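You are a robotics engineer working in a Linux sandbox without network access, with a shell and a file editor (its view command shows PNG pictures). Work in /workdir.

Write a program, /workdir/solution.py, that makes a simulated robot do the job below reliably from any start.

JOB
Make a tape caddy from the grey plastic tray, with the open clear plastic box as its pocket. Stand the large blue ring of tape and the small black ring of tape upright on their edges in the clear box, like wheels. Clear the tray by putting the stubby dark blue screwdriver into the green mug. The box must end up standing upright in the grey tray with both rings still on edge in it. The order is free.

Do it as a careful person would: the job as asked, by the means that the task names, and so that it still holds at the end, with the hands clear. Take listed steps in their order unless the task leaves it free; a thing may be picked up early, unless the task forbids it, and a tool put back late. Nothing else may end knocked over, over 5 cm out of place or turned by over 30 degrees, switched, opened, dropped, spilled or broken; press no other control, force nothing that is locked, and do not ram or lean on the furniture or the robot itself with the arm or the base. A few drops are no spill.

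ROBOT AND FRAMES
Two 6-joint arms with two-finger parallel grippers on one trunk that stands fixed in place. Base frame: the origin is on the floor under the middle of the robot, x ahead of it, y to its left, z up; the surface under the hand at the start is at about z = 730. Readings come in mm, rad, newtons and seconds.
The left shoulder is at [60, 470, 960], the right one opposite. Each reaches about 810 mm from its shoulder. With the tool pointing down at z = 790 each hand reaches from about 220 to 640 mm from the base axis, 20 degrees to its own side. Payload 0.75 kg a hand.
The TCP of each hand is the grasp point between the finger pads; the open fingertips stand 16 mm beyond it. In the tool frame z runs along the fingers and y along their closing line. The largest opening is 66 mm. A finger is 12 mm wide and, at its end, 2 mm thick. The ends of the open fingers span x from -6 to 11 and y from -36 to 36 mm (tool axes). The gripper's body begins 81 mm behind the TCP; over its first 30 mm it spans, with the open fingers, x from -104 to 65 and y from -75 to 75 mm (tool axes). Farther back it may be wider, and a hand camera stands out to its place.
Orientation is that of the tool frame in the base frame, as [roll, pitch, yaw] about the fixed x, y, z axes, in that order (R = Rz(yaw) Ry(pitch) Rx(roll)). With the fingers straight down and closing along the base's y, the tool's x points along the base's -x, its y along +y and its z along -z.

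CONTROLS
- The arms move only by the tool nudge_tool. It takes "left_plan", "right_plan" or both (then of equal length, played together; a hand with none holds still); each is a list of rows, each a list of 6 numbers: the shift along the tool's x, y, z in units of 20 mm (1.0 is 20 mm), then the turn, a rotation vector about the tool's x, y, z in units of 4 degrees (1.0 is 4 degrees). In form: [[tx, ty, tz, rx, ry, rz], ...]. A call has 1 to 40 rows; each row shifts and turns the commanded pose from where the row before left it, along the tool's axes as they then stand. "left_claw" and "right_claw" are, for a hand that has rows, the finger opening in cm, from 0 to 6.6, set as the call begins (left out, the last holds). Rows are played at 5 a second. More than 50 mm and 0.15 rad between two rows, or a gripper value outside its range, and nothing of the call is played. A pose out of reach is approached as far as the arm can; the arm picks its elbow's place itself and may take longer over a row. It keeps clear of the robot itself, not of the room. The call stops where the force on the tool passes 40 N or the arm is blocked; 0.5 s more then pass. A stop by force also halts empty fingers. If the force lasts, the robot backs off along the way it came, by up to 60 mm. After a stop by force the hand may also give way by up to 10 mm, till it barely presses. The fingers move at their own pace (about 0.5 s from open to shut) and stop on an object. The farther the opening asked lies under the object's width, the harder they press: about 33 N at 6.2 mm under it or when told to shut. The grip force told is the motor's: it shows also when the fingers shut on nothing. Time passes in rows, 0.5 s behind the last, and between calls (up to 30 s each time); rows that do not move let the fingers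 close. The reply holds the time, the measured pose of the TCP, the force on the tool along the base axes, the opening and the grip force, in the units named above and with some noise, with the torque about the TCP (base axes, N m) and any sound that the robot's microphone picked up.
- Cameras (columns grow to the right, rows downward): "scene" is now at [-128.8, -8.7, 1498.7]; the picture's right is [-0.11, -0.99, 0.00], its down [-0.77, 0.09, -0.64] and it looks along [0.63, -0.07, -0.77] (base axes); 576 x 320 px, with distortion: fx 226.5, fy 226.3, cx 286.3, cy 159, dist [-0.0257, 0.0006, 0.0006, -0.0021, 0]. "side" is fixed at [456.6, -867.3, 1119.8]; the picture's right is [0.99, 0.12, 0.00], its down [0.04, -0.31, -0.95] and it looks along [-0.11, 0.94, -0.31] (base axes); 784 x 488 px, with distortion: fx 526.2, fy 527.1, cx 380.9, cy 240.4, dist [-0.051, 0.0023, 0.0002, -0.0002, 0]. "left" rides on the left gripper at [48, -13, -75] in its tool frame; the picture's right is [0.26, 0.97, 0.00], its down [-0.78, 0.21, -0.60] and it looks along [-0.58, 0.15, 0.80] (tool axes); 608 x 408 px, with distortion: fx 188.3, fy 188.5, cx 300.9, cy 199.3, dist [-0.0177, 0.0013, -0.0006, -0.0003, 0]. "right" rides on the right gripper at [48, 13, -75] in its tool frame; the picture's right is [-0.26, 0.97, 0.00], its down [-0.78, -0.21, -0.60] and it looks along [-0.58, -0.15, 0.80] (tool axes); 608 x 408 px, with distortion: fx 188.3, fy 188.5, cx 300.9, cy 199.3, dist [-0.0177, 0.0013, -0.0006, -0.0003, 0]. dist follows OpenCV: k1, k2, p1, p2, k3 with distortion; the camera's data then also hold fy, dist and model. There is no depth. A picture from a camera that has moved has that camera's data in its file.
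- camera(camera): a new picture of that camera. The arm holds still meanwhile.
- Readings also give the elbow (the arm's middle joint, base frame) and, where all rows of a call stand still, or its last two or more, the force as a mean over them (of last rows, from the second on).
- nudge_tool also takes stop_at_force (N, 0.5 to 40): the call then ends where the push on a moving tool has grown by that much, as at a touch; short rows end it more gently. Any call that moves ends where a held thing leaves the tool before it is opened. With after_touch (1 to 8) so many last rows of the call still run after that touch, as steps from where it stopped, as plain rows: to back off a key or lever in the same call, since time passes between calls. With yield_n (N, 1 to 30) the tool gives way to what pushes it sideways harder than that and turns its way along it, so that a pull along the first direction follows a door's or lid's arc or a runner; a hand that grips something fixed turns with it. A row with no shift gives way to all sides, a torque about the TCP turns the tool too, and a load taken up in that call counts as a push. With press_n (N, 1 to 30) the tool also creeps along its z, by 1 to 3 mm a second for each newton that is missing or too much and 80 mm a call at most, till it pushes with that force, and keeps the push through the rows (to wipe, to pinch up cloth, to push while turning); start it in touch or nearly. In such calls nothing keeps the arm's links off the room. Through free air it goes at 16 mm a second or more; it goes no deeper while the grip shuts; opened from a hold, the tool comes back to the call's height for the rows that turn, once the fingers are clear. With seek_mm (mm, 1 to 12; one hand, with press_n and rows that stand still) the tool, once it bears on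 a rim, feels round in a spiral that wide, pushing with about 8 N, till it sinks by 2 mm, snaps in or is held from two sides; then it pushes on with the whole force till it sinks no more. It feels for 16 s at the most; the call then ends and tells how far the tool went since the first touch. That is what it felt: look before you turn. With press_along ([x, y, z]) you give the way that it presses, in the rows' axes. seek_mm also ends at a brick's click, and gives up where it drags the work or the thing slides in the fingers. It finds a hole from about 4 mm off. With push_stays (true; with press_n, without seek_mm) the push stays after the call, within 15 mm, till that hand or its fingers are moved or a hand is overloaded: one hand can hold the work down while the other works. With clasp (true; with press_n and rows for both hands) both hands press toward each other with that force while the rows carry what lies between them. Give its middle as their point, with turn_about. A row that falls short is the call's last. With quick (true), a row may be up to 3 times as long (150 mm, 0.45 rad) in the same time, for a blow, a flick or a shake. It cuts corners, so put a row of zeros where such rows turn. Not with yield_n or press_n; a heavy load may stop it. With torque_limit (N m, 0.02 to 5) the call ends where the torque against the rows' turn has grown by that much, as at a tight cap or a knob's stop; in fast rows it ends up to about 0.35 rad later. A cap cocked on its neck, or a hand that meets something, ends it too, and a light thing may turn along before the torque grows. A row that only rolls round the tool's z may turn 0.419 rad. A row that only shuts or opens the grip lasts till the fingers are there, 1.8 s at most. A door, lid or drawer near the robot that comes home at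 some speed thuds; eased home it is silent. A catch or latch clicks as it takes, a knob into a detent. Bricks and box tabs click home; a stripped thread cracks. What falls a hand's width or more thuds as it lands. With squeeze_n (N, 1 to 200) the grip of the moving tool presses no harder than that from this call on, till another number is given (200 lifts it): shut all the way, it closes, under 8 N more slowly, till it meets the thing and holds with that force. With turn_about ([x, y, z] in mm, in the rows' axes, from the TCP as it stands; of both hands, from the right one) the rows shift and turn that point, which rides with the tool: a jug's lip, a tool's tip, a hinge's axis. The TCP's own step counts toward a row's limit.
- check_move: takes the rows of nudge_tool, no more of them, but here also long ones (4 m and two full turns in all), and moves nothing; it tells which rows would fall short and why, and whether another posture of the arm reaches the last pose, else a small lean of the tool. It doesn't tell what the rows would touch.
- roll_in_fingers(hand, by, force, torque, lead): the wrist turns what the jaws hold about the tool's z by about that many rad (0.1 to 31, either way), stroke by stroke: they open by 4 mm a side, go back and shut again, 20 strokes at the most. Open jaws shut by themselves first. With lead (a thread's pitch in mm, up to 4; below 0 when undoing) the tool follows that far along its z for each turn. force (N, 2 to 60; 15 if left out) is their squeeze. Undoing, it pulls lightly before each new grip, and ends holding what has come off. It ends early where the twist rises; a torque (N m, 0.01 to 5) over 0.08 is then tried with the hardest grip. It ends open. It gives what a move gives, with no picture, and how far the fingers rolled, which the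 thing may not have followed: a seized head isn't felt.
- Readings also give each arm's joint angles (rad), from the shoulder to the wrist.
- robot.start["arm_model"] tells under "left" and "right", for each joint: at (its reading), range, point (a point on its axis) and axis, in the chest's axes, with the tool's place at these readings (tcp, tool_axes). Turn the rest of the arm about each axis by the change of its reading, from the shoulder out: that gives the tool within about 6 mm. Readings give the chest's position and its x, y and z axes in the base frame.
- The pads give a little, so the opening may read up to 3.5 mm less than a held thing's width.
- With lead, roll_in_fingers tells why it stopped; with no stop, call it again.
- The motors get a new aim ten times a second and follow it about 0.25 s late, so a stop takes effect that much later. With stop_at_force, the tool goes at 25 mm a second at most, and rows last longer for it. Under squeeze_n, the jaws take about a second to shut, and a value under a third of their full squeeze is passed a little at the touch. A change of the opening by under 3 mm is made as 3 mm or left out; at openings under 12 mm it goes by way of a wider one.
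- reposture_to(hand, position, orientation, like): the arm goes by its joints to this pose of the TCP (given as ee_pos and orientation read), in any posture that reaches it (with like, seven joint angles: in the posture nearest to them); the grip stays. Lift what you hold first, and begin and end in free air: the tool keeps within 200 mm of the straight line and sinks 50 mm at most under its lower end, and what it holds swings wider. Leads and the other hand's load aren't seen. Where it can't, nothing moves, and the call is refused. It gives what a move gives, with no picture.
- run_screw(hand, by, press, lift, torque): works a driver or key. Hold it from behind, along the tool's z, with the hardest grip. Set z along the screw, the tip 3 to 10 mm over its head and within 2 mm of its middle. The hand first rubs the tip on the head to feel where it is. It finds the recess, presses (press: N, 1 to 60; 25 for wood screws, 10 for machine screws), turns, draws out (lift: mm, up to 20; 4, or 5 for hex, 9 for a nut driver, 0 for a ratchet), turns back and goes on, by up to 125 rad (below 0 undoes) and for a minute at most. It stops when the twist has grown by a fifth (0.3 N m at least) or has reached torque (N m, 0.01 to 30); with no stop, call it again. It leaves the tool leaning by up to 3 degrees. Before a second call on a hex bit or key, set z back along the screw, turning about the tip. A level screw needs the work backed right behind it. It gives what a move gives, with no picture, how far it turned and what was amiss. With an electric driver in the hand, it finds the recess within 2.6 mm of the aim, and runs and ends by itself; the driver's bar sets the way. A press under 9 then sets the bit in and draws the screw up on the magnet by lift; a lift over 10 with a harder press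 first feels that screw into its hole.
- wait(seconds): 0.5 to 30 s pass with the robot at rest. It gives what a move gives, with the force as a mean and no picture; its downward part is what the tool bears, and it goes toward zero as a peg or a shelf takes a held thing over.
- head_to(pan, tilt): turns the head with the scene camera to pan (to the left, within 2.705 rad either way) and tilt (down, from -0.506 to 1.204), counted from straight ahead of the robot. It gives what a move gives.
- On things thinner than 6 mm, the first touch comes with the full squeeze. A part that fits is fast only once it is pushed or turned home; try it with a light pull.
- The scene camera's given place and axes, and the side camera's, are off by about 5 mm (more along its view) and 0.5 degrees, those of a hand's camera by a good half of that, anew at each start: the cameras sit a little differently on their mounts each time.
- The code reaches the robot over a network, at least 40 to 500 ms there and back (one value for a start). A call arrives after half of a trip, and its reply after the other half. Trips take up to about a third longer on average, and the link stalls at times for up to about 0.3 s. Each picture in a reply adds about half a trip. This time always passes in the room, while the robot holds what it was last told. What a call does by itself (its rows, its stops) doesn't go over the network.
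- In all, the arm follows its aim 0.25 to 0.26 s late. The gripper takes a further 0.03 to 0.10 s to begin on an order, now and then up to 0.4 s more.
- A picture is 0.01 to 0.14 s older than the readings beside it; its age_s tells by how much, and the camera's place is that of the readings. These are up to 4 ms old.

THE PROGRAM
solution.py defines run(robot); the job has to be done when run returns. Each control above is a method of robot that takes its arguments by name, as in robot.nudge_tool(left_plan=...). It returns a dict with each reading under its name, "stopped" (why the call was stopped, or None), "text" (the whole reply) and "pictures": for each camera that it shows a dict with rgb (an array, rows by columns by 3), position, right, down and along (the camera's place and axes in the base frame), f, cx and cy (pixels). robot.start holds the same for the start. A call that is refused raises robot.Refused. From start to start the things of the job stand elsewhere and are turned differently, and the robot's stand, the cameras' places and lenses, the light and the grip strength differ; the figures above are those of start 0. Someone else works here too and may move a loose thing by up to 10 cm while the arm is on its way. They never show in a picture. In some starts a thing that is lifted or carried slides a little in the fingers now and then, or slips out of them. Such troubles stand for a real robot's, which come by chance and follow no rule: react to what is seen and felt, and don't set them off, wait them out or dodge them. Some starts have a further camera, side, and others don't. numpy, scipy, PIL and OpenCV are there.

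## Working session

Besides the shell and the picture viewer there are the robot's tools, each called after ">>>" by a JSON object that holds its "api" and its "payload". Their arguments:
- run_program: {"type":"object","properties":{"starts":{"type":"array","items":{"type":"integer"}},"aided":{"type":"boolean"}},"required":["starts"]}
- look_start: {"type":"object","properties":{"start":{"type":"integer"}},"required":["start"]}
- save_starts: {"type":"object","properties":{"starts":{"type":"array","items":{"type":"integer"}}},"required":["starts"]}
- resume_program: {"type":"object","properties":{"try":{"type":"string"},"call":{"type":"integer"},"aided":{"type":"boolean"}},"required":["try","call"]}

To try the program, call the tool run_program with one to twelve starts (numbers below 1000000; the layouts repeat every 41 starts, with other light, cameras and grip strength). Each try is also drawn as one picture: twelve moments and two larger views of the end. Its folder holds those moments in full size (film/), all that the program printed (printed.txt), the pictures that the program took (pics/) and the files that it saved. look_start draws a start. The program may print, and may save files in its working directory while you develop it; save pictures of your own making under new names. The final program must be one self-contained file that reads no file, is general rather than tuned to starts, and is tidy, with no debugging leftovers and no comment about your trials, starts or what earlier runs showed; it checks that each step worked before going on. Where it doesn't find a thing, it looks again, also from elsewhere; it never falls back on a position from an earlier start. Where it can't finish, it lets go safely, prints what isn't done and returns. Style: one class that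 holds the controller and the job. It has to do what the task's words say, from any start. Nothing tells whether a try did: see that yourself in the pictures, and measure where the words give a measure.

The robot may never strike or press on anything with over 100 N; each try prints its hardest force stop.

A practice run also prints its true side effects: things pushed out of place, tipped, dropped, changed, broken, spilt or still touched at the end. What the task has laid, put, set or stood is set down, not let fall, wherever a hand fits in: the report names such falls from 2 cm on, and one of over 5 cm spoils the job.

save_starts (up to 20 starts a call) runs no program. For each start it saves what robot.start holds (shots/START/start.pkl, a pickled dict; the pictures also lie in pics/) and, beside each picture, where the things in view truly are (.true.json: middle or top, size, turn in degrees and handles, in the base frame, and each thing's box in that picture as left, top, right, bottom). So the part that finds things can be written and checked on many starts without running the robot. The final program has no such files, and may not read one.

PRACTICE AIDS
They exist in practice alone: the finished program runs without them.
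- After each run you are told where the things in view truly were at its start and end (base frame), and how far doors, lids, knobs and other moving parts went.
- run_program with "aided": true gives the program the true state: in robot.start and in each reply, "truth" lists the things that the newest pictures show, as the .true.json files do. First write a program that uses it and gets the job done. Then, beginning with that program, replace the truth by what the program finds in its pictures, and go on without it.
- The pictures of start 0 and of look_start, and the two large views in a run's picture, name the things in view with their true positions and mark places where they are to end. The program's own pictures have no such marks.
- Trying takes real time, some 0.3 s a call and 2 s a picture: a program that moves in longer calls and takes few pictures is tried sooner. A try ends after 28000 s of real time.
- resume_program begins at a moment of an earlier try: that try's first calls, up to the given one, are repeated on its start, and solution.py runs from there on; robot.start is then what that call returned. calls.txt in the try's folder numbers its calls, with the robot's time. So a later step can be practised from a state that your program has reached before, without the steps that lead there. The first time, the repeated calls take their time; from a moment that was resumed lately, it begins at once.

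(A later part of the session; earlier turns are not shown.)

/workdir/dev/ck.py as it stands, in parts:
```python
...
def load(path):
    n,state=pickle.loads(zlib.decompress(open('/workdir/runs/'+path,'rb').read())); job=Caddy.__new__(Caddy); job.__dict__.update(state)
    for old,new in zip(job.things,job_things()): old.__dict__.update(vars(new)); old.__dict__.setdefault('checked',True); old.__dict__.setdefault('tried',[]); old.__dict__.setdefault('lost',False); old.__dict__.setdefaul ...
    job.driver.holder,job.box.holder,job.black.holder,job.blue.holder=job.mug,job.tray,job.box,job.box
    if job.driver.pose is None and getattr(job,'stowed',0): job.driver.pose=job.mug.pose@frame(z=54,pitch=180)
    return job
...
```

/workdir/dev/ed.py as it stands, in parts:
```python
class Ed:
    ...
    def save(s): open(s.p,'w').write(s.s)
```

View /workdir/runs/043_start210/film.png

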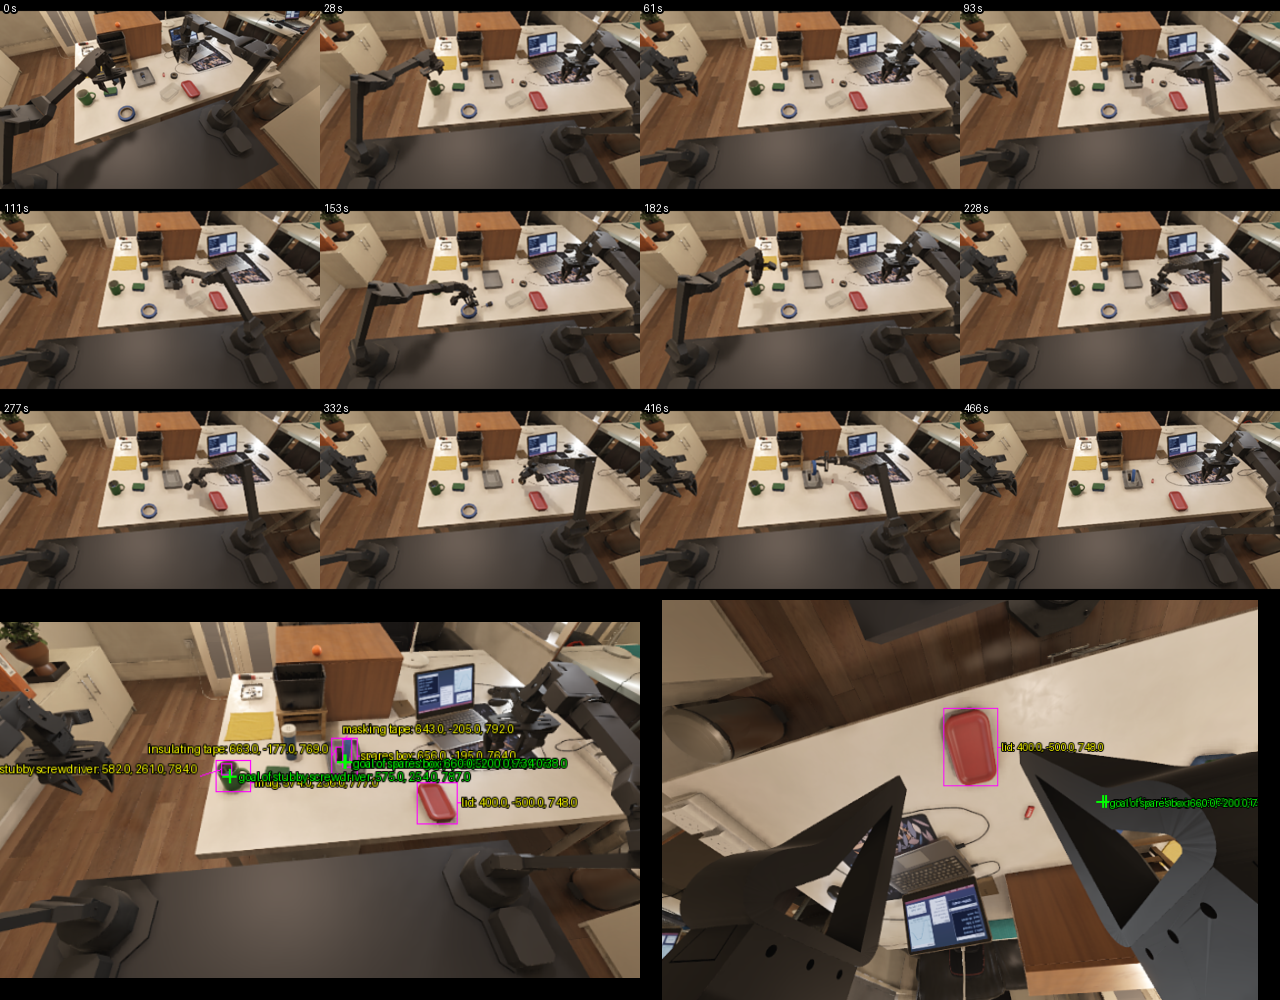

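```bash
cd /workdir/runs; ls 043_start210/pics | tail -5; python3 - <<'E'
from PIL import Image, ImageDraw
import glob
ims=[]
for s in range(200,212):
    fs=sorted(glob.glob(f'043_start{s}/pics/*_right.png')+glob.glob(f'043_start{s}/pics/*_left.png'))
    im=Image.open(fs[-1]).convert('RGB').crop((110,30,510,330)); ImageDraw.Draw(im).text((4,4),f'{s} {fs[-1].split("/")[-1]}',fill='yellow'); ims.append(im)
M=Image.new('RGB',(400*4,300*3))
for i,im in enumerate(ims): M.paste(im,(400*(i%4),300*(i//4)))
M.save('/workdir/dev/m.png')
E
```

```text
201_right.png
204_right.json
204_right.png
207_right.json
207_right.png
```

View /workdir/dev/m.png

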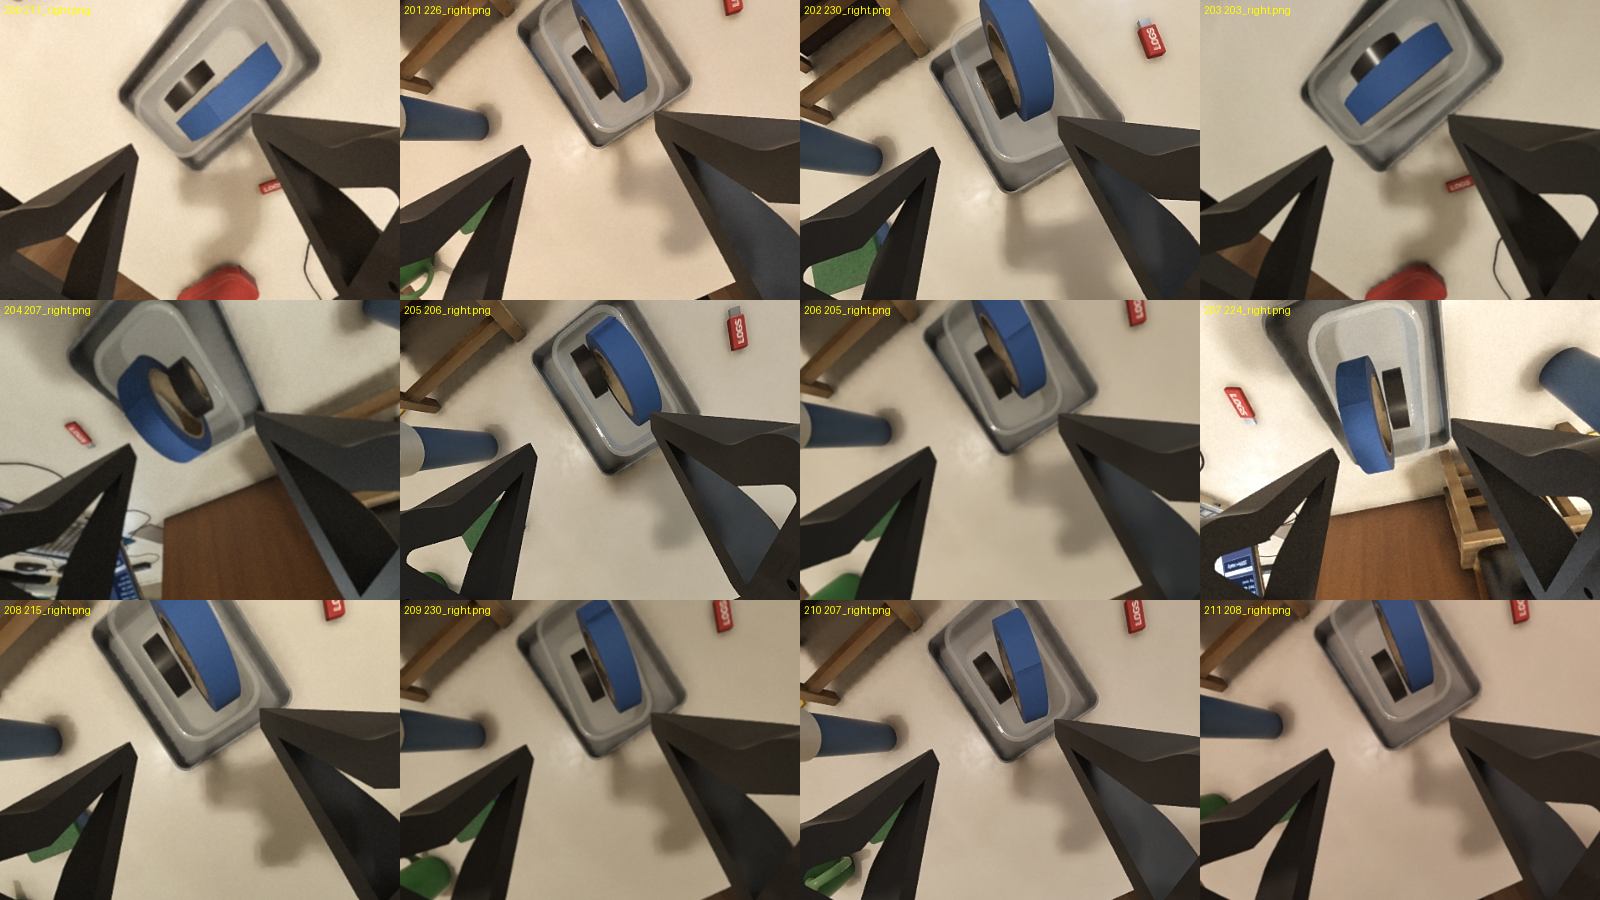

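```bash
cd /workdir/runs; head -c 1500 043_start207/calls.txt; echo ...; for s in 207 209; do echo == $s; cat 043_start$s/printed.txt; sed -n 105,175p 043_start$s/calls.txt | cut -c1-110; done
```

```text
1 0.9 s reposture_to
2 1.8 s reposture_to
3 7.2 s nudge_tool
4 8.5 s head_to
5 8.7 s camera
6 25.1 s nudge_tool
7 25.2 s camera
8 30.5 s nudge_tool
9 30.7 s camera
10 34.6 s nudge_tool
11 34.9 s camera
12 39.5 s nudge_tool
13 39.7 s camera
14 45.9 s nudge_tool
15 48.9 s nudge_tool
16 49.1 s camera
17 53.3 s nudge_tool
18 53.5 s camera
19 58.6 s nudge_tool
20 58.8 s camera
21 63.3 s nudge_tool
22 63.5 s camera
23 72.6 s nudge_tool
24 76.5 s nudge_tool
25 76.7 s camera
26 80.3 s nudge_tool
27 80.5 s camera
28 89.7 s nudge_tool
29 89.9 s camera
30 92.2 s nudge_tool
31 93.2 s nudge_tool
32 94.3 s nudge_tool
33 95.4 s nudge_tool
34 95.6 s camera
35 97.4 s nudge_tool
36 98.5 s nudge_tool
37 100.4 s nudge_tool
38 102.1 s nudge_tool
39 103.9 s nudge_tool
40 104.1 s camera
41 114.4 s nudge_tool
42 114.5 s camera
43 117.7 s nudge_tool
44 119.4 s nudge_tool
45 121.1 s nudge_tool
46 122.8 s nudge_tool
47 125.5 s nudge_tool
48 127.0 s nudge_tool
49 127.2 s camera
50 130.0 s nudge_tool
51 138.4 s nudge_tool
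52 144.6 s nudge_tool
53 144.7 s camera
54 146.8 s nudge_tool
55 147.9 s nudge_tool
56 149.0 s nudge_tool
57 150.1 s nudge_tool
58 150.2 s camera
59 151.7 s nudge_tool
60 152.8 s nudge_tool
61 154.7 s nudge_tool
62 156.3 s nudge_tool
63 158.2 s nudge_tool
64 158.4 s camera
65 167.6 s nudge_tool
66 171.1 s nudge_tool
67 171.3 s camera
68 177.5 s nudge_tool
69 177.7 s camera
70 183.7 s nudge_tool
71 183.9 s camera
72 186.2 s nudge_tool
73 188.3 s nudge_tool
74 190.4 s nudge_tool
75 192.3 ...
== 207
something is in the way of the black ring
105 252.1 s camera
106 261.8 s nudge_tool
107 262.0 s camera
108 263.9 s nudge_tool
109 264.1 s camera
110 265.5 s nudge_tool
111 268.6 s nudge_tool
112 270.9 s nudge_tool
113 273.4 s nudge_tool
114 282.2 s nudge_tool
115 284.1 s nudge_tool
116 284.3 s camera
117 292.2 s nudge_tool
118 292.4 s camera
119 294.2 s nudge_tool
120 294.4 s camera
121 295.8 s nudge_tool
122 298.9 s nudge_tool
123 300.6 s nudge_tool
124 302.4 s nudge_tool
125 302.6 s camera
126 312.7 s nudge_tool
127 312.9 s camera
128 316.6 s nudge_tool
129 318.2 s nudge_tool
130 319.9 s nudge_tool
131 321.4 s nudge_tool
132 324.1 s nudge_tool
133 325.5 s nudge_tool
134 325.7 s camera
135 328.4 s nudge_tool
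136 334.9 s nudge_tool
137 335.1 s camera
138 337.1 s nudge_tool
139 337.3 s camera
140 338.8 s nudge_tool
141 340.7 s nudge_tool
142 342.4 s nudge_tool
143 344.3 s nudge_tool
144 344.4 s camera
145 353.4 s nudge_tool
146 362.1 s nudge_tool
147 366.0 s nudge_tool
148 366.2 s camera
149 367.7 s nudge_tool
150 369.3 s nudge_tool
151 371.0 s nudge_tool
152 372.7 s nudge_tool
153 374.2 s nudge_tool
154 375.7 s nudge_tool
155 377.2 s nudge_tool
156 379.9 s nudge_tool
157 381.3 s nudge_tool
158 381.5 s camera
159 385.8 s nudge_tool
160 386.0 s camera
161 388.0 s nudge_tool
162 388.2 s camera
163 389.6 s nudge_tool
164 391.5 s nudge_tool
165 393.4 s nudge_tool
166 395.3 s nudge_tool
167 395.5 s camera
168 404.4 s nudge_tool
169 411.6 s nudge_tool
170 411.8 s camera
171 418.1 s nudge_tool
172 418.3 s camera
173 424.7 s nudge_tool
174 424.9 s camera
175 426.4 s nudge_tool
== 209
something is in the way of the black ring
105 297.2 s camera
106 299.3 s nudge_tool
107 299.8 s camera
108 301.6 s nudge_tool
109 305.1 s nudge_tool
110 307.6 s nudge_tool
111 310.4 s nudge_tool
112 314.0 s nudge_tool
113 314.4 s camera
114 328.5 s nudge_tool
115 330.8 s nudge_tool
116 331.2 s camera
117 333.5 s nudge_tool
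118 333.9 s camera
119 335.7 s nudge_tool
120 337.0 s nudge_tool
121 338.3 s nudge_tool
122 341.7 s nudge_tool
123 343.6 s nudge_tool
124 345.8 s nudge_tool
125 346.2 s camera
126 357.0 s nudge_tool
127 357.5 s camera
128 361.4 s nudge_tool
129 363.4 s nudge_tool
130 365.7 s nudge_tool
131 367.4 s nudge_tool
132 370.5 s nudge_tool
133 372.4 s nudge_tool
134 372.8 s camera
135 380.1 s nudge_tool
136 380.5 s camera
137 382.9 s nudge_tool
138 384.3 s nudge_tool
139 384.8 s camera
140 386.6 s nudge_tool
141 389.0 s nudge_tool
142 390.9 s nudge_tool
143 393.0 s nudge_tool
144 393.5 s camera
145 402.9 s nudge_tool
146 411.8 s nudge_tool
147 415.8 s nudge_tool
148 416.2 s camera
149 418.3 s nudge_tool
150 420.1 s nudge_tool
151 421.9 s nudge_tool
152 423.9 s nudge_tool
153 425.6 s nudge_tool
154 428.4 s nudge_tool
155 430.1 s nudge_tool
156 433.2 s nudge_tool
157 435.0 s nudge_tool
158 435.4 s camera
159 441.3 s nudge_tool
160 441.7 s camera
161 444.1 s nudge_tool
162 445.6 s nudge_tool
163 446.1 s camera
164 447.9 s nudge_tool
165 449.4 s nudge_tool
166 450.7 s nudge_tool
167 452.1 s nudge_tool
168 454.4 s nudge_tool
169 456.5 s nudge_tool
170 458.6 s nudge_tool
171 459.1 s camera
172 468.4 s nudge_tool
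173 474.5 s nudge_tool
174 475.0 s camera
175 480.3 s nudge_tool
```

```bash
cd /workdir/runs; python3 - <<'E'
from PIL import Image, ImageDraw
import glob
M=Image.new('RGB',(260*6,200*4))
for r,s in enumerate((207,211)):
    for i,f in enumerate(sorted(glob.glob(f'043_start{s}/film/*.png'))):
        im=Image.open(f).convert('RGB').crop((170,70,430,270)); ImageDraw.Draw(im).text((4,4),f'{s} {f.split("/")[-1]}',fill='yellow')
        M.paste(im,(260*(i%6),200*(2*r+i//6)))
M.save('/workdir/dev/m.png')
E
```

```text
(no output)
```

View /workdir/dev/m.png

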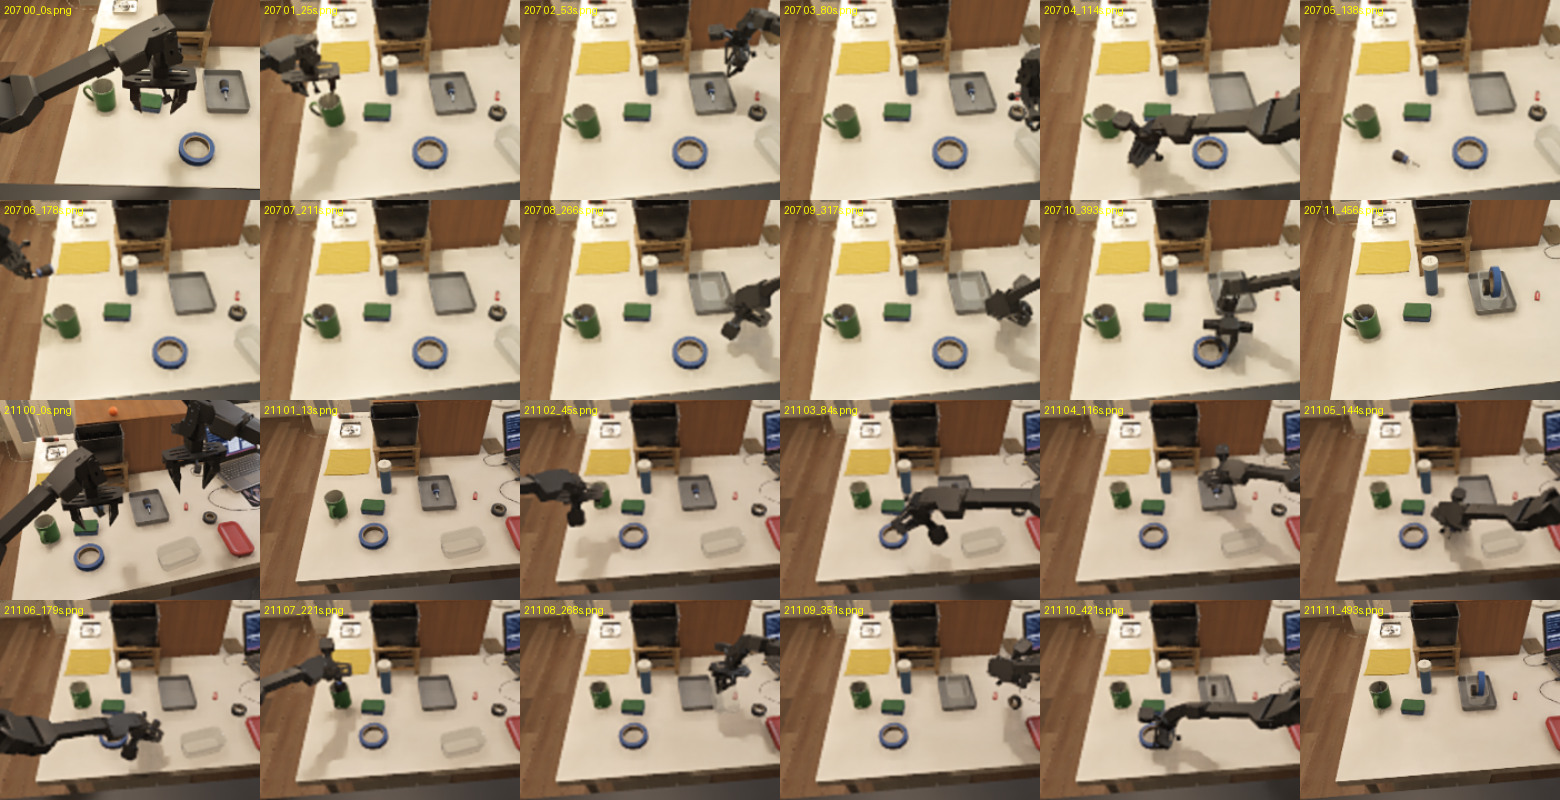

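>>> {"api": "run_program", "payload": {"starts": [212,213,214,215,216,217,218,219,220,221,222,223], "aided": false}}

```text
start 212: the program ran to its end; ended at 495 s after 192 calls; force stops 0; side effects: none; picture: runs/044_start212/film.png
truly, at the start (base frame, mm): masking tape middle [338.0, 87.0, 742.0], turned -145.0 degrees; spares box top [356.0, -195.0, 734.0], turned -12.0 degrees; insulating tape middle [579.0, -401.0, 739.0], turned 44.0 degrees; stubby screwdriver middle [610.0, -150.0, 750.0], turned 180.0 degrees; mug middle [499.0, 303.0, 777.0], turned 158.0 degrees; spares box middle [356.0, -195.0, 760.0], turned -12.0 degrees; ball tray top [610.0, -150.0, 734.0], turned -90.0 degrees; sponge middle [545.0, 130.0, 746.0]; ball tube cap middle [660.0, 70.0, 868.0], turned 180.0 degrees; ball tube middle [660.0, 70.0, 797.0], turned 180.0 degrees; lid middle [350.0, -450.0, 748.0], turned 180.0 degrees; usb stick middle [586.0, -325.0, 734.0], turned -110.0 degrees; ball tray middle [610.0, -150.0, 746.0], turned -90.0 degrees
truly, at the end (base frame, mm): masking tape middle [589.0, -156.0, 794.0], turned -19.0 degrees; spares box top [602.0, -148.0, 738.0], turned 176.0 degrees; insulating tape middle [604.0, -131.0, 768.0], turned 175.0 degrees; stubby screwdriver middle [515.0, 303.0, 784.0], turned 79.0 degrees; mug middle [499.0, 302.0, 777.0], turned 157.0 degrees; spares box middle [602.0, -148.0, 764.0], turned 176.0 degrees; ball tray top [609.0, -152.0, 734.0], turned -90.0 degrees; lid middle [350.0, -450.0, 748.0], turned 180.0 degrees
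truly, parts that move: top pedestal drawer slides from 0 (shut) to 455 (open) mm: 0 at the start, 0 to 0 on the way, 0 at the end; space bar slides from 0 (shut) to 1 (open) mm: -0 at the start, -0 to -0 on the way, -0 at the end
the box is not where it was

start 213: the program ran to its end; ended at 557 s after 218 calls; force stops 0; side effects: none; picture: runs/044_start213/film.png
truly, at the start (base frame, mm): masking tape middle [335.0, -43.0, 742.0], turned -95.0 degrees; spares box top [364.0, -228.0, 734.0], turned 170.0 degrees; insulating tape middle [499.0, -351.0, 739.0], turned 123.0 degrees; stubby screwdriver middle [660.0, -200.0, 750.0], turned -180.0 degrees; mug middle [533.0, 225.0, 777.0], turned -56.0 degrees; spares box middle [364.0, -228.0, 760.0], turned 170.0 degrees; ball tray top [660.0, -200.0, 734.0], turned -90.0 degrees; sponge middle [595.0, 80.0, 746.0]; ball tube cap middle [710.0, 20.0, 868.0], turned -180.0 degrees; ball tube middle [710.0, 20.0, 797.0], turned -180.0 degrees; lid middle [400.0, -500.0, 748.0], turned -180.0 degrees
truly, at the end (base frame, mm): masking tape middle [662.0, -201.0, 792.0], turned -3.0 degrees; spares box top [658.0, -186.0, 738.0], turned -4.0 degrees; insulating tape middle [661.0, -171.0, 769.0], turned 177.0 degrees; stubby screwdriver middle [531.0, 248.0, 784.0], turned 58.0 degrees; mug middle [533.0, 225.0, 777.0], turned -56.0 degrees; spares box middle [658.0, -186.0, 764.0], turned -4.0 degrees; ball tray top [662.0, -190.0, 734.0], turned -89.0 degrees; lid middle [400.0, -500.0, 748.0], turned -180.0 degrees
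truly, parts that move: top pedestal drawer slides from 0 (shut) to 455 (open) mm: 0 at the start, 0 to 0 on the way, 0 at the end; space bar slides from 0 (shut) to 1 (open) mm: -0 at the start, -0 to -0 on the way, -0 at the end
the screwdriver slipped out of the fingers
the screwdriver slipped out of the fingers

start 214: the program ran to its end; ended at 488 s after 198 calls; force stops 0; side effects: none; picture: runs/044_start214/film.png
truly, at the start (base frame, mm): masking tape middle [354.0, -35.0, 742.0], turned 68.0 degrees; spares box top [384.0, -266.0, 734.0], turned 102.0 degrees; insulating tape middle [503.0, -284.0, 739.0], turned 160.0 degrees; stubby screwdriver middle [660.0, -150.0, 750.0], turned 180.0 degrees; mug middle [596.0, 310.0, 777.0], turned 69.0 degrees; spares box middle [384.0, -266.0, 760.0], turned 102.0 degrees; ball tray top [660.0, -150.0, 734.0], turned -90.0 degrees; sponge middle [595.0, 130.0, 746.0]; ball tube cap middle [710.0, 70.0, 868.0], turned 180.0 degrees; lid middle [400.0, -450.0, 748.0], turned 180.0 degrees; ball tube middle [710.0, 70.0, 797.0], turned 180.0 degrees
truly, at the end (base frame, mm): masking tape middle [661.0, -162.0, 794.0], turned -175.0 degrees; spares box top [656.0, -145.0, 738.0], turned -2.0 degrees; insulating tape middle [660.0, -128.0, 769.0], turned 178.0 degrees; stubby screwdriver middle [600.0, 296.0, 784.0], turned 15.0 degrees; mug middle [596.0, 310.0, 777.0], turned 69.0 degrees; spares box middle [656.0, -145.0, 764.0], turned -2.0 degrees; ball tray top [661.0, -151.0, 734.0], turned -90.0 degrees; lid middle [400.0, -450.0, 748.0], turned 180.0 degrees
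truly, parts that move: top pedestal drawer slides from 0 (shut) to 455 (open) mm: 0 at the start, 0 to 0 on the way, 0 at the end
the screwdriver has moved
the screwdriver slipped out of the fingers

start 215: the program ran to its end; ended at 454 s after 182 calls; force stops 0; side effects: none; picture: runs/044_start215/film.png
truly, at the start (base frame, mm): masking tape middle [416.0, 27.0, 742.0], turned 2.0 degrees; spares box top [367.0, -190.0, 734.0], turned 10.0 degrees; insulating tape middle [453.0, -355.0, 739.0], turned 159.0 degrees; stubby screwdriver middle [660.0, -200.0, 750.0], turned 180.0 degrees; mug middle [523.0, 306.0, 777.0], turned -155.0 degrees; spares box middle [367.0, -190.0, 760.0], turned 10.0 degrees; ball tray top [660.0, -200.0, 734.0], turned -90.0 degrees; lid middle [400.0, -500.0, 748.0], turned 180.0 degrees; usb stick middle [636.0, -375.0, 734.0], turned -110.0 degrees; ball tray middle [660.0, -200.0, 746.0], turned -90.0 degrees; sponge middle [595.0, 80.0, 746.0]
truly, at the end (base frame, mm): masking tape middle [657.0, -207.0, 792.0], turned 178.0 degrees; spares box top [647.0, -190.0, 738.0], turned 173.0 degrees; insulating tape middle [654.0, -180.0, 769.0], turned -180.0 degrees; stubby screwdriver middle [536.0, 325.0, 784.0], turned 104.0 degrees; mug middle [523.0, 306.0, 777.0], turned -155.0 degrees; spares box middle [647.0, -190.0, 764.0], turned 173.0 degrees; ball tray top [660.0, -200.0, 734.0], turned -90.0 degrees; lid middle [400.0, -500.0, 748.0], turned 180.0 degrees
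truly, parts that move: top pedestal drawer slides from 0 (shut) to 455 (open) mm: 0 at the start, 0 to 0 on the way, 0 at the end

start 216: the program ran to its end; ended at 502 s after 215 calls; force stops 0; side effects: none; picture: runs/044_start216/film.png
truly, at the start (base frame, mm): masking tape middle [412.0, -15.0, 742.0], turned 71.0 degrees; spares box top [345.0, -277.0, 734.0], turned 159.0 degrees; insulating tape middle [450.0, -408.0, 739.0], turned -9.0 degrees; stubby screwdriver middle [660.0, -250.0, 750.0], turned 180.0 degrees; mug middle [640.0, 204.0, 777.0], turned -147.0 degrees; spares box middle [345.0, -277.0, 760.0], turned 159.0 degrees; ball tray top [660.0, -250.0, 734.0], turned -90.0 degrees; sponge middle [595.0, 30.0, 746.0]; ball tube cap middle [710.0, -30.0, 868.0], turned 180.0 degrees
truly, at the end (base frame, mm): masking tape middle [648.0, -262.0, 794.0], turned -5.0 degrees; spares box top [651.0, -249.0, 738.0], turned -5.0 degrees; insulating tape middle [656.0, -237.0, 769.0], turned -6.0 degrees; stubby screwdriver middle [662.0, 214.0, 784.0], turned -1.0 degrees; mug middle [640.0, 204.0, 777.0], turned -147.0 degrees; spares box middle [651.0, -249.0, 764.0], turned -5.0 degrees; lid middle [400.0, -550.0, 748.0], turned 180.0 degrees
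truly, parts that move: top pedestal drawer slides from 0 (shut) to 455 (open) mm: 0 at the start, 0 to 0 on the way, 0 at the end
there is no way to set the blue ring down
there is no way to set the blue ring down

start 217: the program ran to its end; ended at 622 s after 220 calls; force stops 0; side effects: none; picture: runs/044_start217/film.png
truly, at the start (base frame, mm): masking tape middle [402.0, -13.0, 742.0], turned -47.0 degrees; spares box top [373.0, -283.0, 734.0], turned -140.0 degrees; insulating tape middle [514.0, -433.0, 739.0], turned -112.0 degrees; stubby screwdriver middle [660.0, -250.0, 750.0], turned 180.0 degrees; mug middle [630.0, 214.0, 777.0], turned -16.0 degrees; spares box middle [373.0, -283.0, 760.0], turned -140.0 degrees; ball tray top [660.0, -250.0, 734.0], turned -90.0 degrees; sponge middle [595.0, 30.0, 746.0]; ball tube cap middle [710.0, -30.0, 868.0], turned 180.0 degrees; lid middle [400.0, -550.0, 748.0], turned 180.0 degrees
truly, at the end (base frame, mm): masking tape middle [681.0, -256.0, 792.0], turned 171.0 degrees; spares box top [678.0, -244.0, 738.0], turned -8.0 degrees; insulating tape middle [663.0, -229.0, 769.0], turned -7.0 degrees; stubby screwdriver middle [620.0, 221.0, 784.0], turned 24.0 degrees; mug middle [630.0, 214.0, 777.0], turned -16.0 degrees; spares box middle [678.0, -244.0, 764.0], turned -8.0 degrees; ball tray top [678.0, -244.0, 734.0], turned -85.0 degrees; lid middle [400.0, -550.0, 748.0], turned 180.0 degrees
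truly, parts that move: top pedestal drawer slides from 0 (shut) to 455 (open) mm: 0 at the start, 0 to 0 on the way, 0 at the end
the screwdriver slipped out of the fingers
the black ring is not where it was
the black ring slipped out of the fingers

start 218: the program ran to its end; ended at 544 s after 215 calls; force stops 0; side effects: none; picture: runs/044_start218/film.png
truly, at the start (base frame, mm): masking tape middle [465.0, -38.0, 742.0], turned -87.0 degrees; spares box top [345.0, -190.0, 734.0], turned -180.0 degrees; insulating tape middle [539.0, -281.0, 739.0], turned -107.0 degrees; stubby screwdriver middle [660.0, -150.0, 750.0], turned 180.0 degrees; mug middle [518.0, 309.0, 777.0], turned 170.0 degrees; spares box middle [345.0, -190.0, 760.0], turned -180.0 degrees; ball tray top [660.0, -150.0, 734.0], turned -90.0 degrees; lid middle [400.0, -450.0, 748.0], turned 180.0 degrees; usb stick middle [636.0, -325.0, 734.0], turned -110.0 degrees; ball tray middle [660.0, -150.0, 746.0], turned -90.0 degrees
truly, at the end (base frame, mm): masking tape middle [657.0, -168.0, 792.0], turned -176.0 degrees; spares box top [651.0, -148.0, 738.0], turned 1.0 degrees; insulating tape middle [647.0, -133.0, 769.0], turned 1.0 degrees; stubby screwdriver middle [540.0, 312.0, 784.0], turned 70.0 degrees; mug middle [518.0, 309.0, 777.0], turned 169.0 degrees; spares box middle [651.0, -148.0, 764.0], turned 1.0 degrees; ball tray top [662.0, -151.0, 734.0], turned -90.0 degrees; lid middle [400.0, -450.0, 748.0], turned 180.0 degrees
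truly, parts that move: top pedestal drawer slides from 0 (shut) to 455 (open) mm: 0 at the start, 0 to 0 on the way, 0 at the end
the screwdriver slipped out of the fingers

start 219: the program ran to its end; ended at 417 s after 177 calls; force stops 0; side effects: none; picture: runs/044_start219/film.png
truly, at the start (base frame, mm): masking tape middle [361.0, 87.0, 742.0], turned 153.0 degrees; spares box top [364.0, -288.0, 734.0], turned -136.0 degrees; insulating tape middle [500.0, -436.0, 739.0], turned 80.0 degrees; stubby screwdriver middle [610.0, -200.0, 750.0], turned 180.0 degrees; mug middle [564.0, 228.0, 777.0], turned -41.0 degrees; spares box middle [364.0, -288.0, 760.0], turned -136.0 degrees; ball tray top [610.0, -200.0, 734.0], turned -90.0 degrees; sponge middle [545.0, 80.0, 746.0]; lid middle [350.0, -500.0, 748.0], turned 180.0 degrees; ball tube cap middle [660.0, 20.0, 868.0], turned 180.0 degrees
truly, at the end (base frame, mm): masking tape middle [607.0, -213.0, 794.0], turned -3.0 degrees; spares box top [603.0, -199.0, 738.0], turned -3.0 degrees; insulating tape middle [589.0, -183.0, 769.0], turned 178.0 degrees; stubby screwdriver middle [562.0, 246.0, 785.0], turned 26.0 degrees; mug middle [564.0, 228.0, 777.0], turned -41.0 degrees; spares box middle [603.0, -199.0, 764.0], turned -3.0 degrees; ball tray top [610.0, -203.0, 734.0], turned -90.0 degrees; lid middle [350.0, -500.0, 748.0], turned 180.0 degrees
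truly, parts that move: space bar slides from 0 (shut) to 1 (open) mm: -0 at the start, -0 to -0 on the way, -0 at the end

start 220: the program ran to its end; ended at 502 s after 178 calls; force stops 0; side effects: none; picture: runs/044_start220/film.png
truly, at the start (base frame, mm): masking tape middle [389.0, -124.0, 742.0], turned 33.0 degrees; spares box top [381.0, -318.0, 734.0], turned 168.0 degrees; insulating tape middle [541.0, -381.0, 739.0], turned -61.0 degrees; stubby screwdriver middle [660.0, -200.0, 750.0], turned -180.0 degrees; mug middle [615.0, 258.0, 777.0], turned 16.0 degrees; spares box middle [381.0, -318.0, 760.0], turned 168.0 degrees; ball tray top [660.0, -200.0, 734.0], turned -90.0 degrees; sponge middle [595.0, 80.0, 746.0]; ball tube cap middle [710.0, 20.0, 868.0], turned -180.0 degrees; lid middle [400.0, -500.0, 748.0], turned -180.0 degrees; ball tube middle [710.0, 20.0, 797.0], turned -180.0 degrees; usb stick middle [636.0, -375.0, 734.0], turned -110.0 degrees
truly, at the end (base frame, mm): masking tape middle [658.0, -205.0, 792.0], turned 179.0 degrees; spares box top [656.0, -194.0, 738.0], turned -1.0 degrees; insulating tape middle [651.0, -178.0, 769.0], turned 3.0 degrees; stubby screwdriver middle [603.0, 256.0, 783.0], turned 35.0 degrees; mug middle [615.0, 258.0, 777.0], turned 16.0 degrees; spares box middle [656.0, -194.0, 764.0], turned -1.0 degrees; ball tray top [660.0, -200.0, 734.0], turned -90.0 degrees; lid middle [400.0, -500.0, 748.0], turned -180.0 degrees
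truly, parts that move: top pedestal drawer slides from 0 (shut) to 455 (open) mm: 0 at the start, 0 to 0 on the way, 0 at the end; middle pedestal drawer slides from 0 (shut) to 455 (open) mm: 0 at the start, 0 to 0 on the way, 0 at the end

start 221: the program ran to its end; ended at 572 s after 231 calls; force stops 0; side effects: none; picture: runs/044_start221/film.png
truly, at the start (base frame, mm): masking tape middle [320.0, 23.0, 742.0], turned 147.0 degrees; spares box top [352.0, -219.0, 734.0], turned -171.0 degrees; insulating tape middle [392.0, -373.0, 739.0], turned 40.0 degrees; stubby screwdriver middle [610.0, -200.0, 750.0], turned 180.0 degrees; mug middle [432.0, 294.0, 777.0], turned 120.0 degrees; spares box middle [352.0, -219.0, 760.0], turned -171.0 degrees; ball tray top [610.0, -200.0, 734.0], turned -90.0 degrees; lid middle [350.0, -500.0, 748.0], turned 180.0 degrees; usb stick middle [586.0, -375.0, 734.0], turned -110.0 degrees; ball tray middle [610.0, -200.0, 746.0], turned -90.0 degrees; sponge middle [545.0, 80.0, 746.0]; ball tube cap middle [660.0, 20.0, 868.0], turned 180.0 degrees
truly, at the end (base frame, mm): masking tape middle [606.0, -211.0, 792.0], turned -5.0 degrees; spares box top [606.0, -199.0, 738.0], turned -6.0 degrees; insulating tape middle [604.0, -184.0, 769.0], turned -6.0 degrees; stubby screwdriver middle [443.0, 285.0, 784.0], turned 88.0 degrees; mug middle [432.0, 294.0, 777.0], turned 120.0 degrees; spares box middle [606.0, -199.0, 764.0], turned -6.0 degrees; ball tray top [610.0, -202.0, 734.0], turned -90.0 degrees; lid middle [350.0, -500.0, 748.0], turned 180.0 degrees
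truly, parts that move: space bar slides from 0 (shut) to 1 (open) mm: -0 at the start, -0 to -0 on the way, -0 at the end
the screwdriver slipped out of the fingers

start 222: the program ran to its end; ended at 437 s after 179 calls; force stops 0; side effects: none; picture: runs/044_start222/film.png
truly, at the start (base frame, mm): masking tape middle [468.0, -3.0, 742.0], turned 21.0 degrees; spares box top [402.0, -269.0, 734.0], turned -60.0 degrees; insulating tape middle [527.0, -433.0, 739.0], turned -79.0 degrees; stubby screwdriver middle [660.0, -250.0, 750.0], turned -180.0 degrees; mug middle [589.0, 216.0, 777.0], turned -90.0 degrees; spares box middle [402.0, -269.0, 760.0], turned -60.0 degrees; ball tray top [660.0, -250.0, 734.0], turned -90.0 degrees; sponge middle [595.0, 30.0, 746.0]; ball tube cap middle [710.0, -30.0, 868.0], turned -180.0 degrees; lid middle [400.0, -550.0, 748.0], turned -180.0 degrees; ball tube middle [710.0, -30.0, 797.0], turned -180.0 degrees; ball tray middle [660.0, -250.0, 746.0], turned -90.0 degrees; usb stick middle [636.0, -425.0, 734.0], turned -110.0 degrees
truly, at the end (base frame, mm): masking tape middle [655.0, -263.0, 792.0], turned 176.0 degrees; spares box top [652.0, -249.0, 738.0], turned 177.0 degrees; insulating tape middle [669.0, -235.0, 769.0], turned 177.0 degrees; stubby screwdriver middle [597.0, 239.0, 784.0], turned 40.0 degrees; mug middle [589.0, 216.0, 777.0], turned -90.0 degrees; spares box middle [652.0, -249.0, 764.0], turned 177.0 degrees; ball tray top [661.0, -249.0, 734.0], turned -90.0 degrees; lid middle [400.0, -550.0, 748.0], turned -180.0 degrees
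truly, parts that move: top pedestal drawer slides from 0 (shut) to 455 (open) mm: 0 at the start, 0 to 0 on the way, 0 at the end

start 223: the program ran to its end; ended at 487 s after 184 calls; force stops 0; side effects: none; picture: runs/044_start223/film.png
truly, at the start (base frame, mm): masking tape middle [298.0, -101.0, 742.0], turned -109.0 degrees; spares box top [367.0, -290.0, 734.0], turned -127.0 degrees; insulating tape middle [500.0, -370.0, 739.0], turned 180.0 degrees; stubby screwdriver middle [610.0, -200.0, 750.0], turned 180.0 degrees; mug middle [589.0, 254.0, 777.0], turned -120.0 degrees; spares box middle [367.0, -290.0, 760.0], turned -127.0 degrees; ball tray top [610.0, -200.0, 734.0], turned -90.0 degrees; sponge middle [545.0, 80.0, 746.0]; ball tube cap middle [660.0, 20.0, 868.0], turned 180.0 degrees; ball tube middle [660.0, 20.0, 797.0], turned 180.0 degrees; lid middle [350.0, -500.0, 748.0], turned 180.0 degrees; ball tray middle [610.0, -200.0, 746.0], turned -90.0 degrees
truly, at the end (base frame, mm): masking tape middle [616.0, -213.0, 794.0], turned -3.0 degrees; spares box top [607.0, -199.0, 738.0], turned -3.0 degrees; insulating tape middle [610.0, -185.0, 769.0], turned 177.0 degrees; stubby screwdriver middle [508.0, 273.0, 784.0], turned 96.0 degrees; mug middle [499.0, 248.0, 777.0], turned -122.0 degrees; spares box middle [607.0, -199.0, 764.0], turned -3.0 degrees; ball tray top [610.0, -199.0, 734.0], turned -90.0 degrees; lid middle [350.0, -500.0, 748.0], turned 180.0 degrees
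truly, parts that move: space bar slides from 0 (shut) to 1 (open) mm: -0 at the start, -0 to -0 on the way, -0 at the end
```

```bash
cd /workdir/runs; python3 - <<'E'
from PIL import Image, ImageDraw
import glob,json
runs=['043_start201','043_start202','044_start213','044_start214','044_start217','044_start218','044_start221']
for d in runs:
    fs=sorted(glob.glob(d+'/pics/*.png'))
    out=[]
    for f in fs:
        j=json.load(open(f[:-4]+'.json'))
        n=f.split('/')[-1][:-4]
        out.append('%s(%d,%d,%d)'%(n[:5],*j['position']))
    print(d,' '.join(out[14:34]))
E
```

```text
043_start201 039_r(482,-249,968) 042_r(591,-185,921) 044_r(616,-174,871) 050_r(635,-169,874) 053_r(448,-85,867) 061_r(442,-82,943) 069_l(349,-21,919) 071_l(374,-35,872) 080_l(349,24,1002) 083_l(266,5,873) 088_l(284,-11,817) 094_l(304,-23,823) 097_l(522,334,1010) 099_l(603,237,970) 102_l(522,335,1014) 112_l(523,319,1006) 116_r(302,-183,950) 118_r(302,-203,897) 123_r(300,-217,892) 127_r(602,-205,916)
043_start202 041_r(512,-347,970) 044_r(592,-220,920) 046_r(621,-223,872) 052_r(641,-223,868) 060_r(622,-262,974) 063_r(530,-184,893) 066_r(552,-183,835) 073_r(572,-185,835) 076_r(382,-121,830) 085_r(376,-113,907) 091_l(370,-65,909) 093_l(378,-97,869) 099_l(385,-118,872) 101_l(515,181,962) 104_l(444,204,1019) 106_l(512,178,963) 117_l(501,167,950) 120_r(459,-223,955) 126_r(432,-225,903) 132_r(415,-229,903)
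044_start213 039_r(397,-110,972) 044_r(598,-209,925) 046_r(622,-208,876) 055_r(566,-177,1014) 058_r(558,-205,897) 063_r(578,-200,833) 076_r(649,-288,1004) 079_r(543,-185,869) 083_r(572,-178,821) 089_r(593,-175,824) 092_r(449,-17,822) 100_r(436,-12,898) 107_l(439,-1,916) 109_l(458,-15,870) 114_l(476,-26,872) 118_l(480,160,945) 121_l(452,159,1010) 123_l(489,165,956) 133_l(473,152,939) 137_r(413,-150,946)
044_start214 037_r(487,-319,970) 040_r(588,-173,918) 042_r(617,-176,869) 052_r(637,-176,868) 055_r(482,-18,856) 063_r(473,-21,934) 071_l(421,39,916) 074_l(441,-1,910) 077_l(466,-20,867) 087_l(495,21,1014) 091_l(419,-17,940) 094_l(443,-26,886) 103_l(460,-34,887) 107_l(528,279,996) 117_l(518,282,992) 121_r(478,-290,950) 125_r(467,-268,902) 131_r(455,-252,902) 136_r(660,-228,909) 146_r(654,-235,964)
044_start217 040_r(476,-330,967) 043_r(585,-253,922) 045_r(615,-254,873) 054_r(641,-257,1029) 058_r(564,-257,883) 064_r(592,-246,843) 070_r(607,-238,840) 073_r(367,-67,831) 081_r(366,-57,903) 086_l(391,-35,919) 088_l(392,-59,870) 094_l(391,-82,871) 097_l(567,190,941) 099_l(493,229,972) 102_l(569,184,953) 112_l(549,176,934) 116_r(350,-193,946) 119_r(336,-215,896) 125_r(329,-231,897) 128_r(648,-309,913)
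044_start218 040_r(381,-81,970) 044_r(588,-194,919) 048_r(614,-191,867) 058_r(615,-269,951) 062_r(580,-179,937) 067_r(605,-173,875) 073_r(626,-171,877) 079_r(407,77,862) 088_r(400,54,942) 093_l(337,51,921) 095_l(351,71,873) 102_l(364,86,872) 106_l(527,225,952) 108_l(450,267,1015) 111_l(524,219,946) 121_l(520,198,932) 123_l(497,388,990) 127_r(383,-107,950) 132_r(357,-116,901) 141_r(343,-121,903)
044_start221 038_r(327,-746,983) 040_r(475,-702,986) 043_r(397,-356,971) 045_r(621,-367,930) 048_r(246,-164,972) 052_r(485,-243,942) 054_r(428,-63,929) 057_r(477,-99,978) 060_r(255,37,970) 063_r(549,-30,950) 067_l(300,215,980) 069_l(416,197,978) 075_r(594,-222,922) 078_r(619,-221,874) 084_r(638,-222,874) 089_r(543,-293,1005) 091_r(532,-216,899) 097_r(553,-209,835) 105_r(574,-208,840) 107_r(401,-29,826)
```

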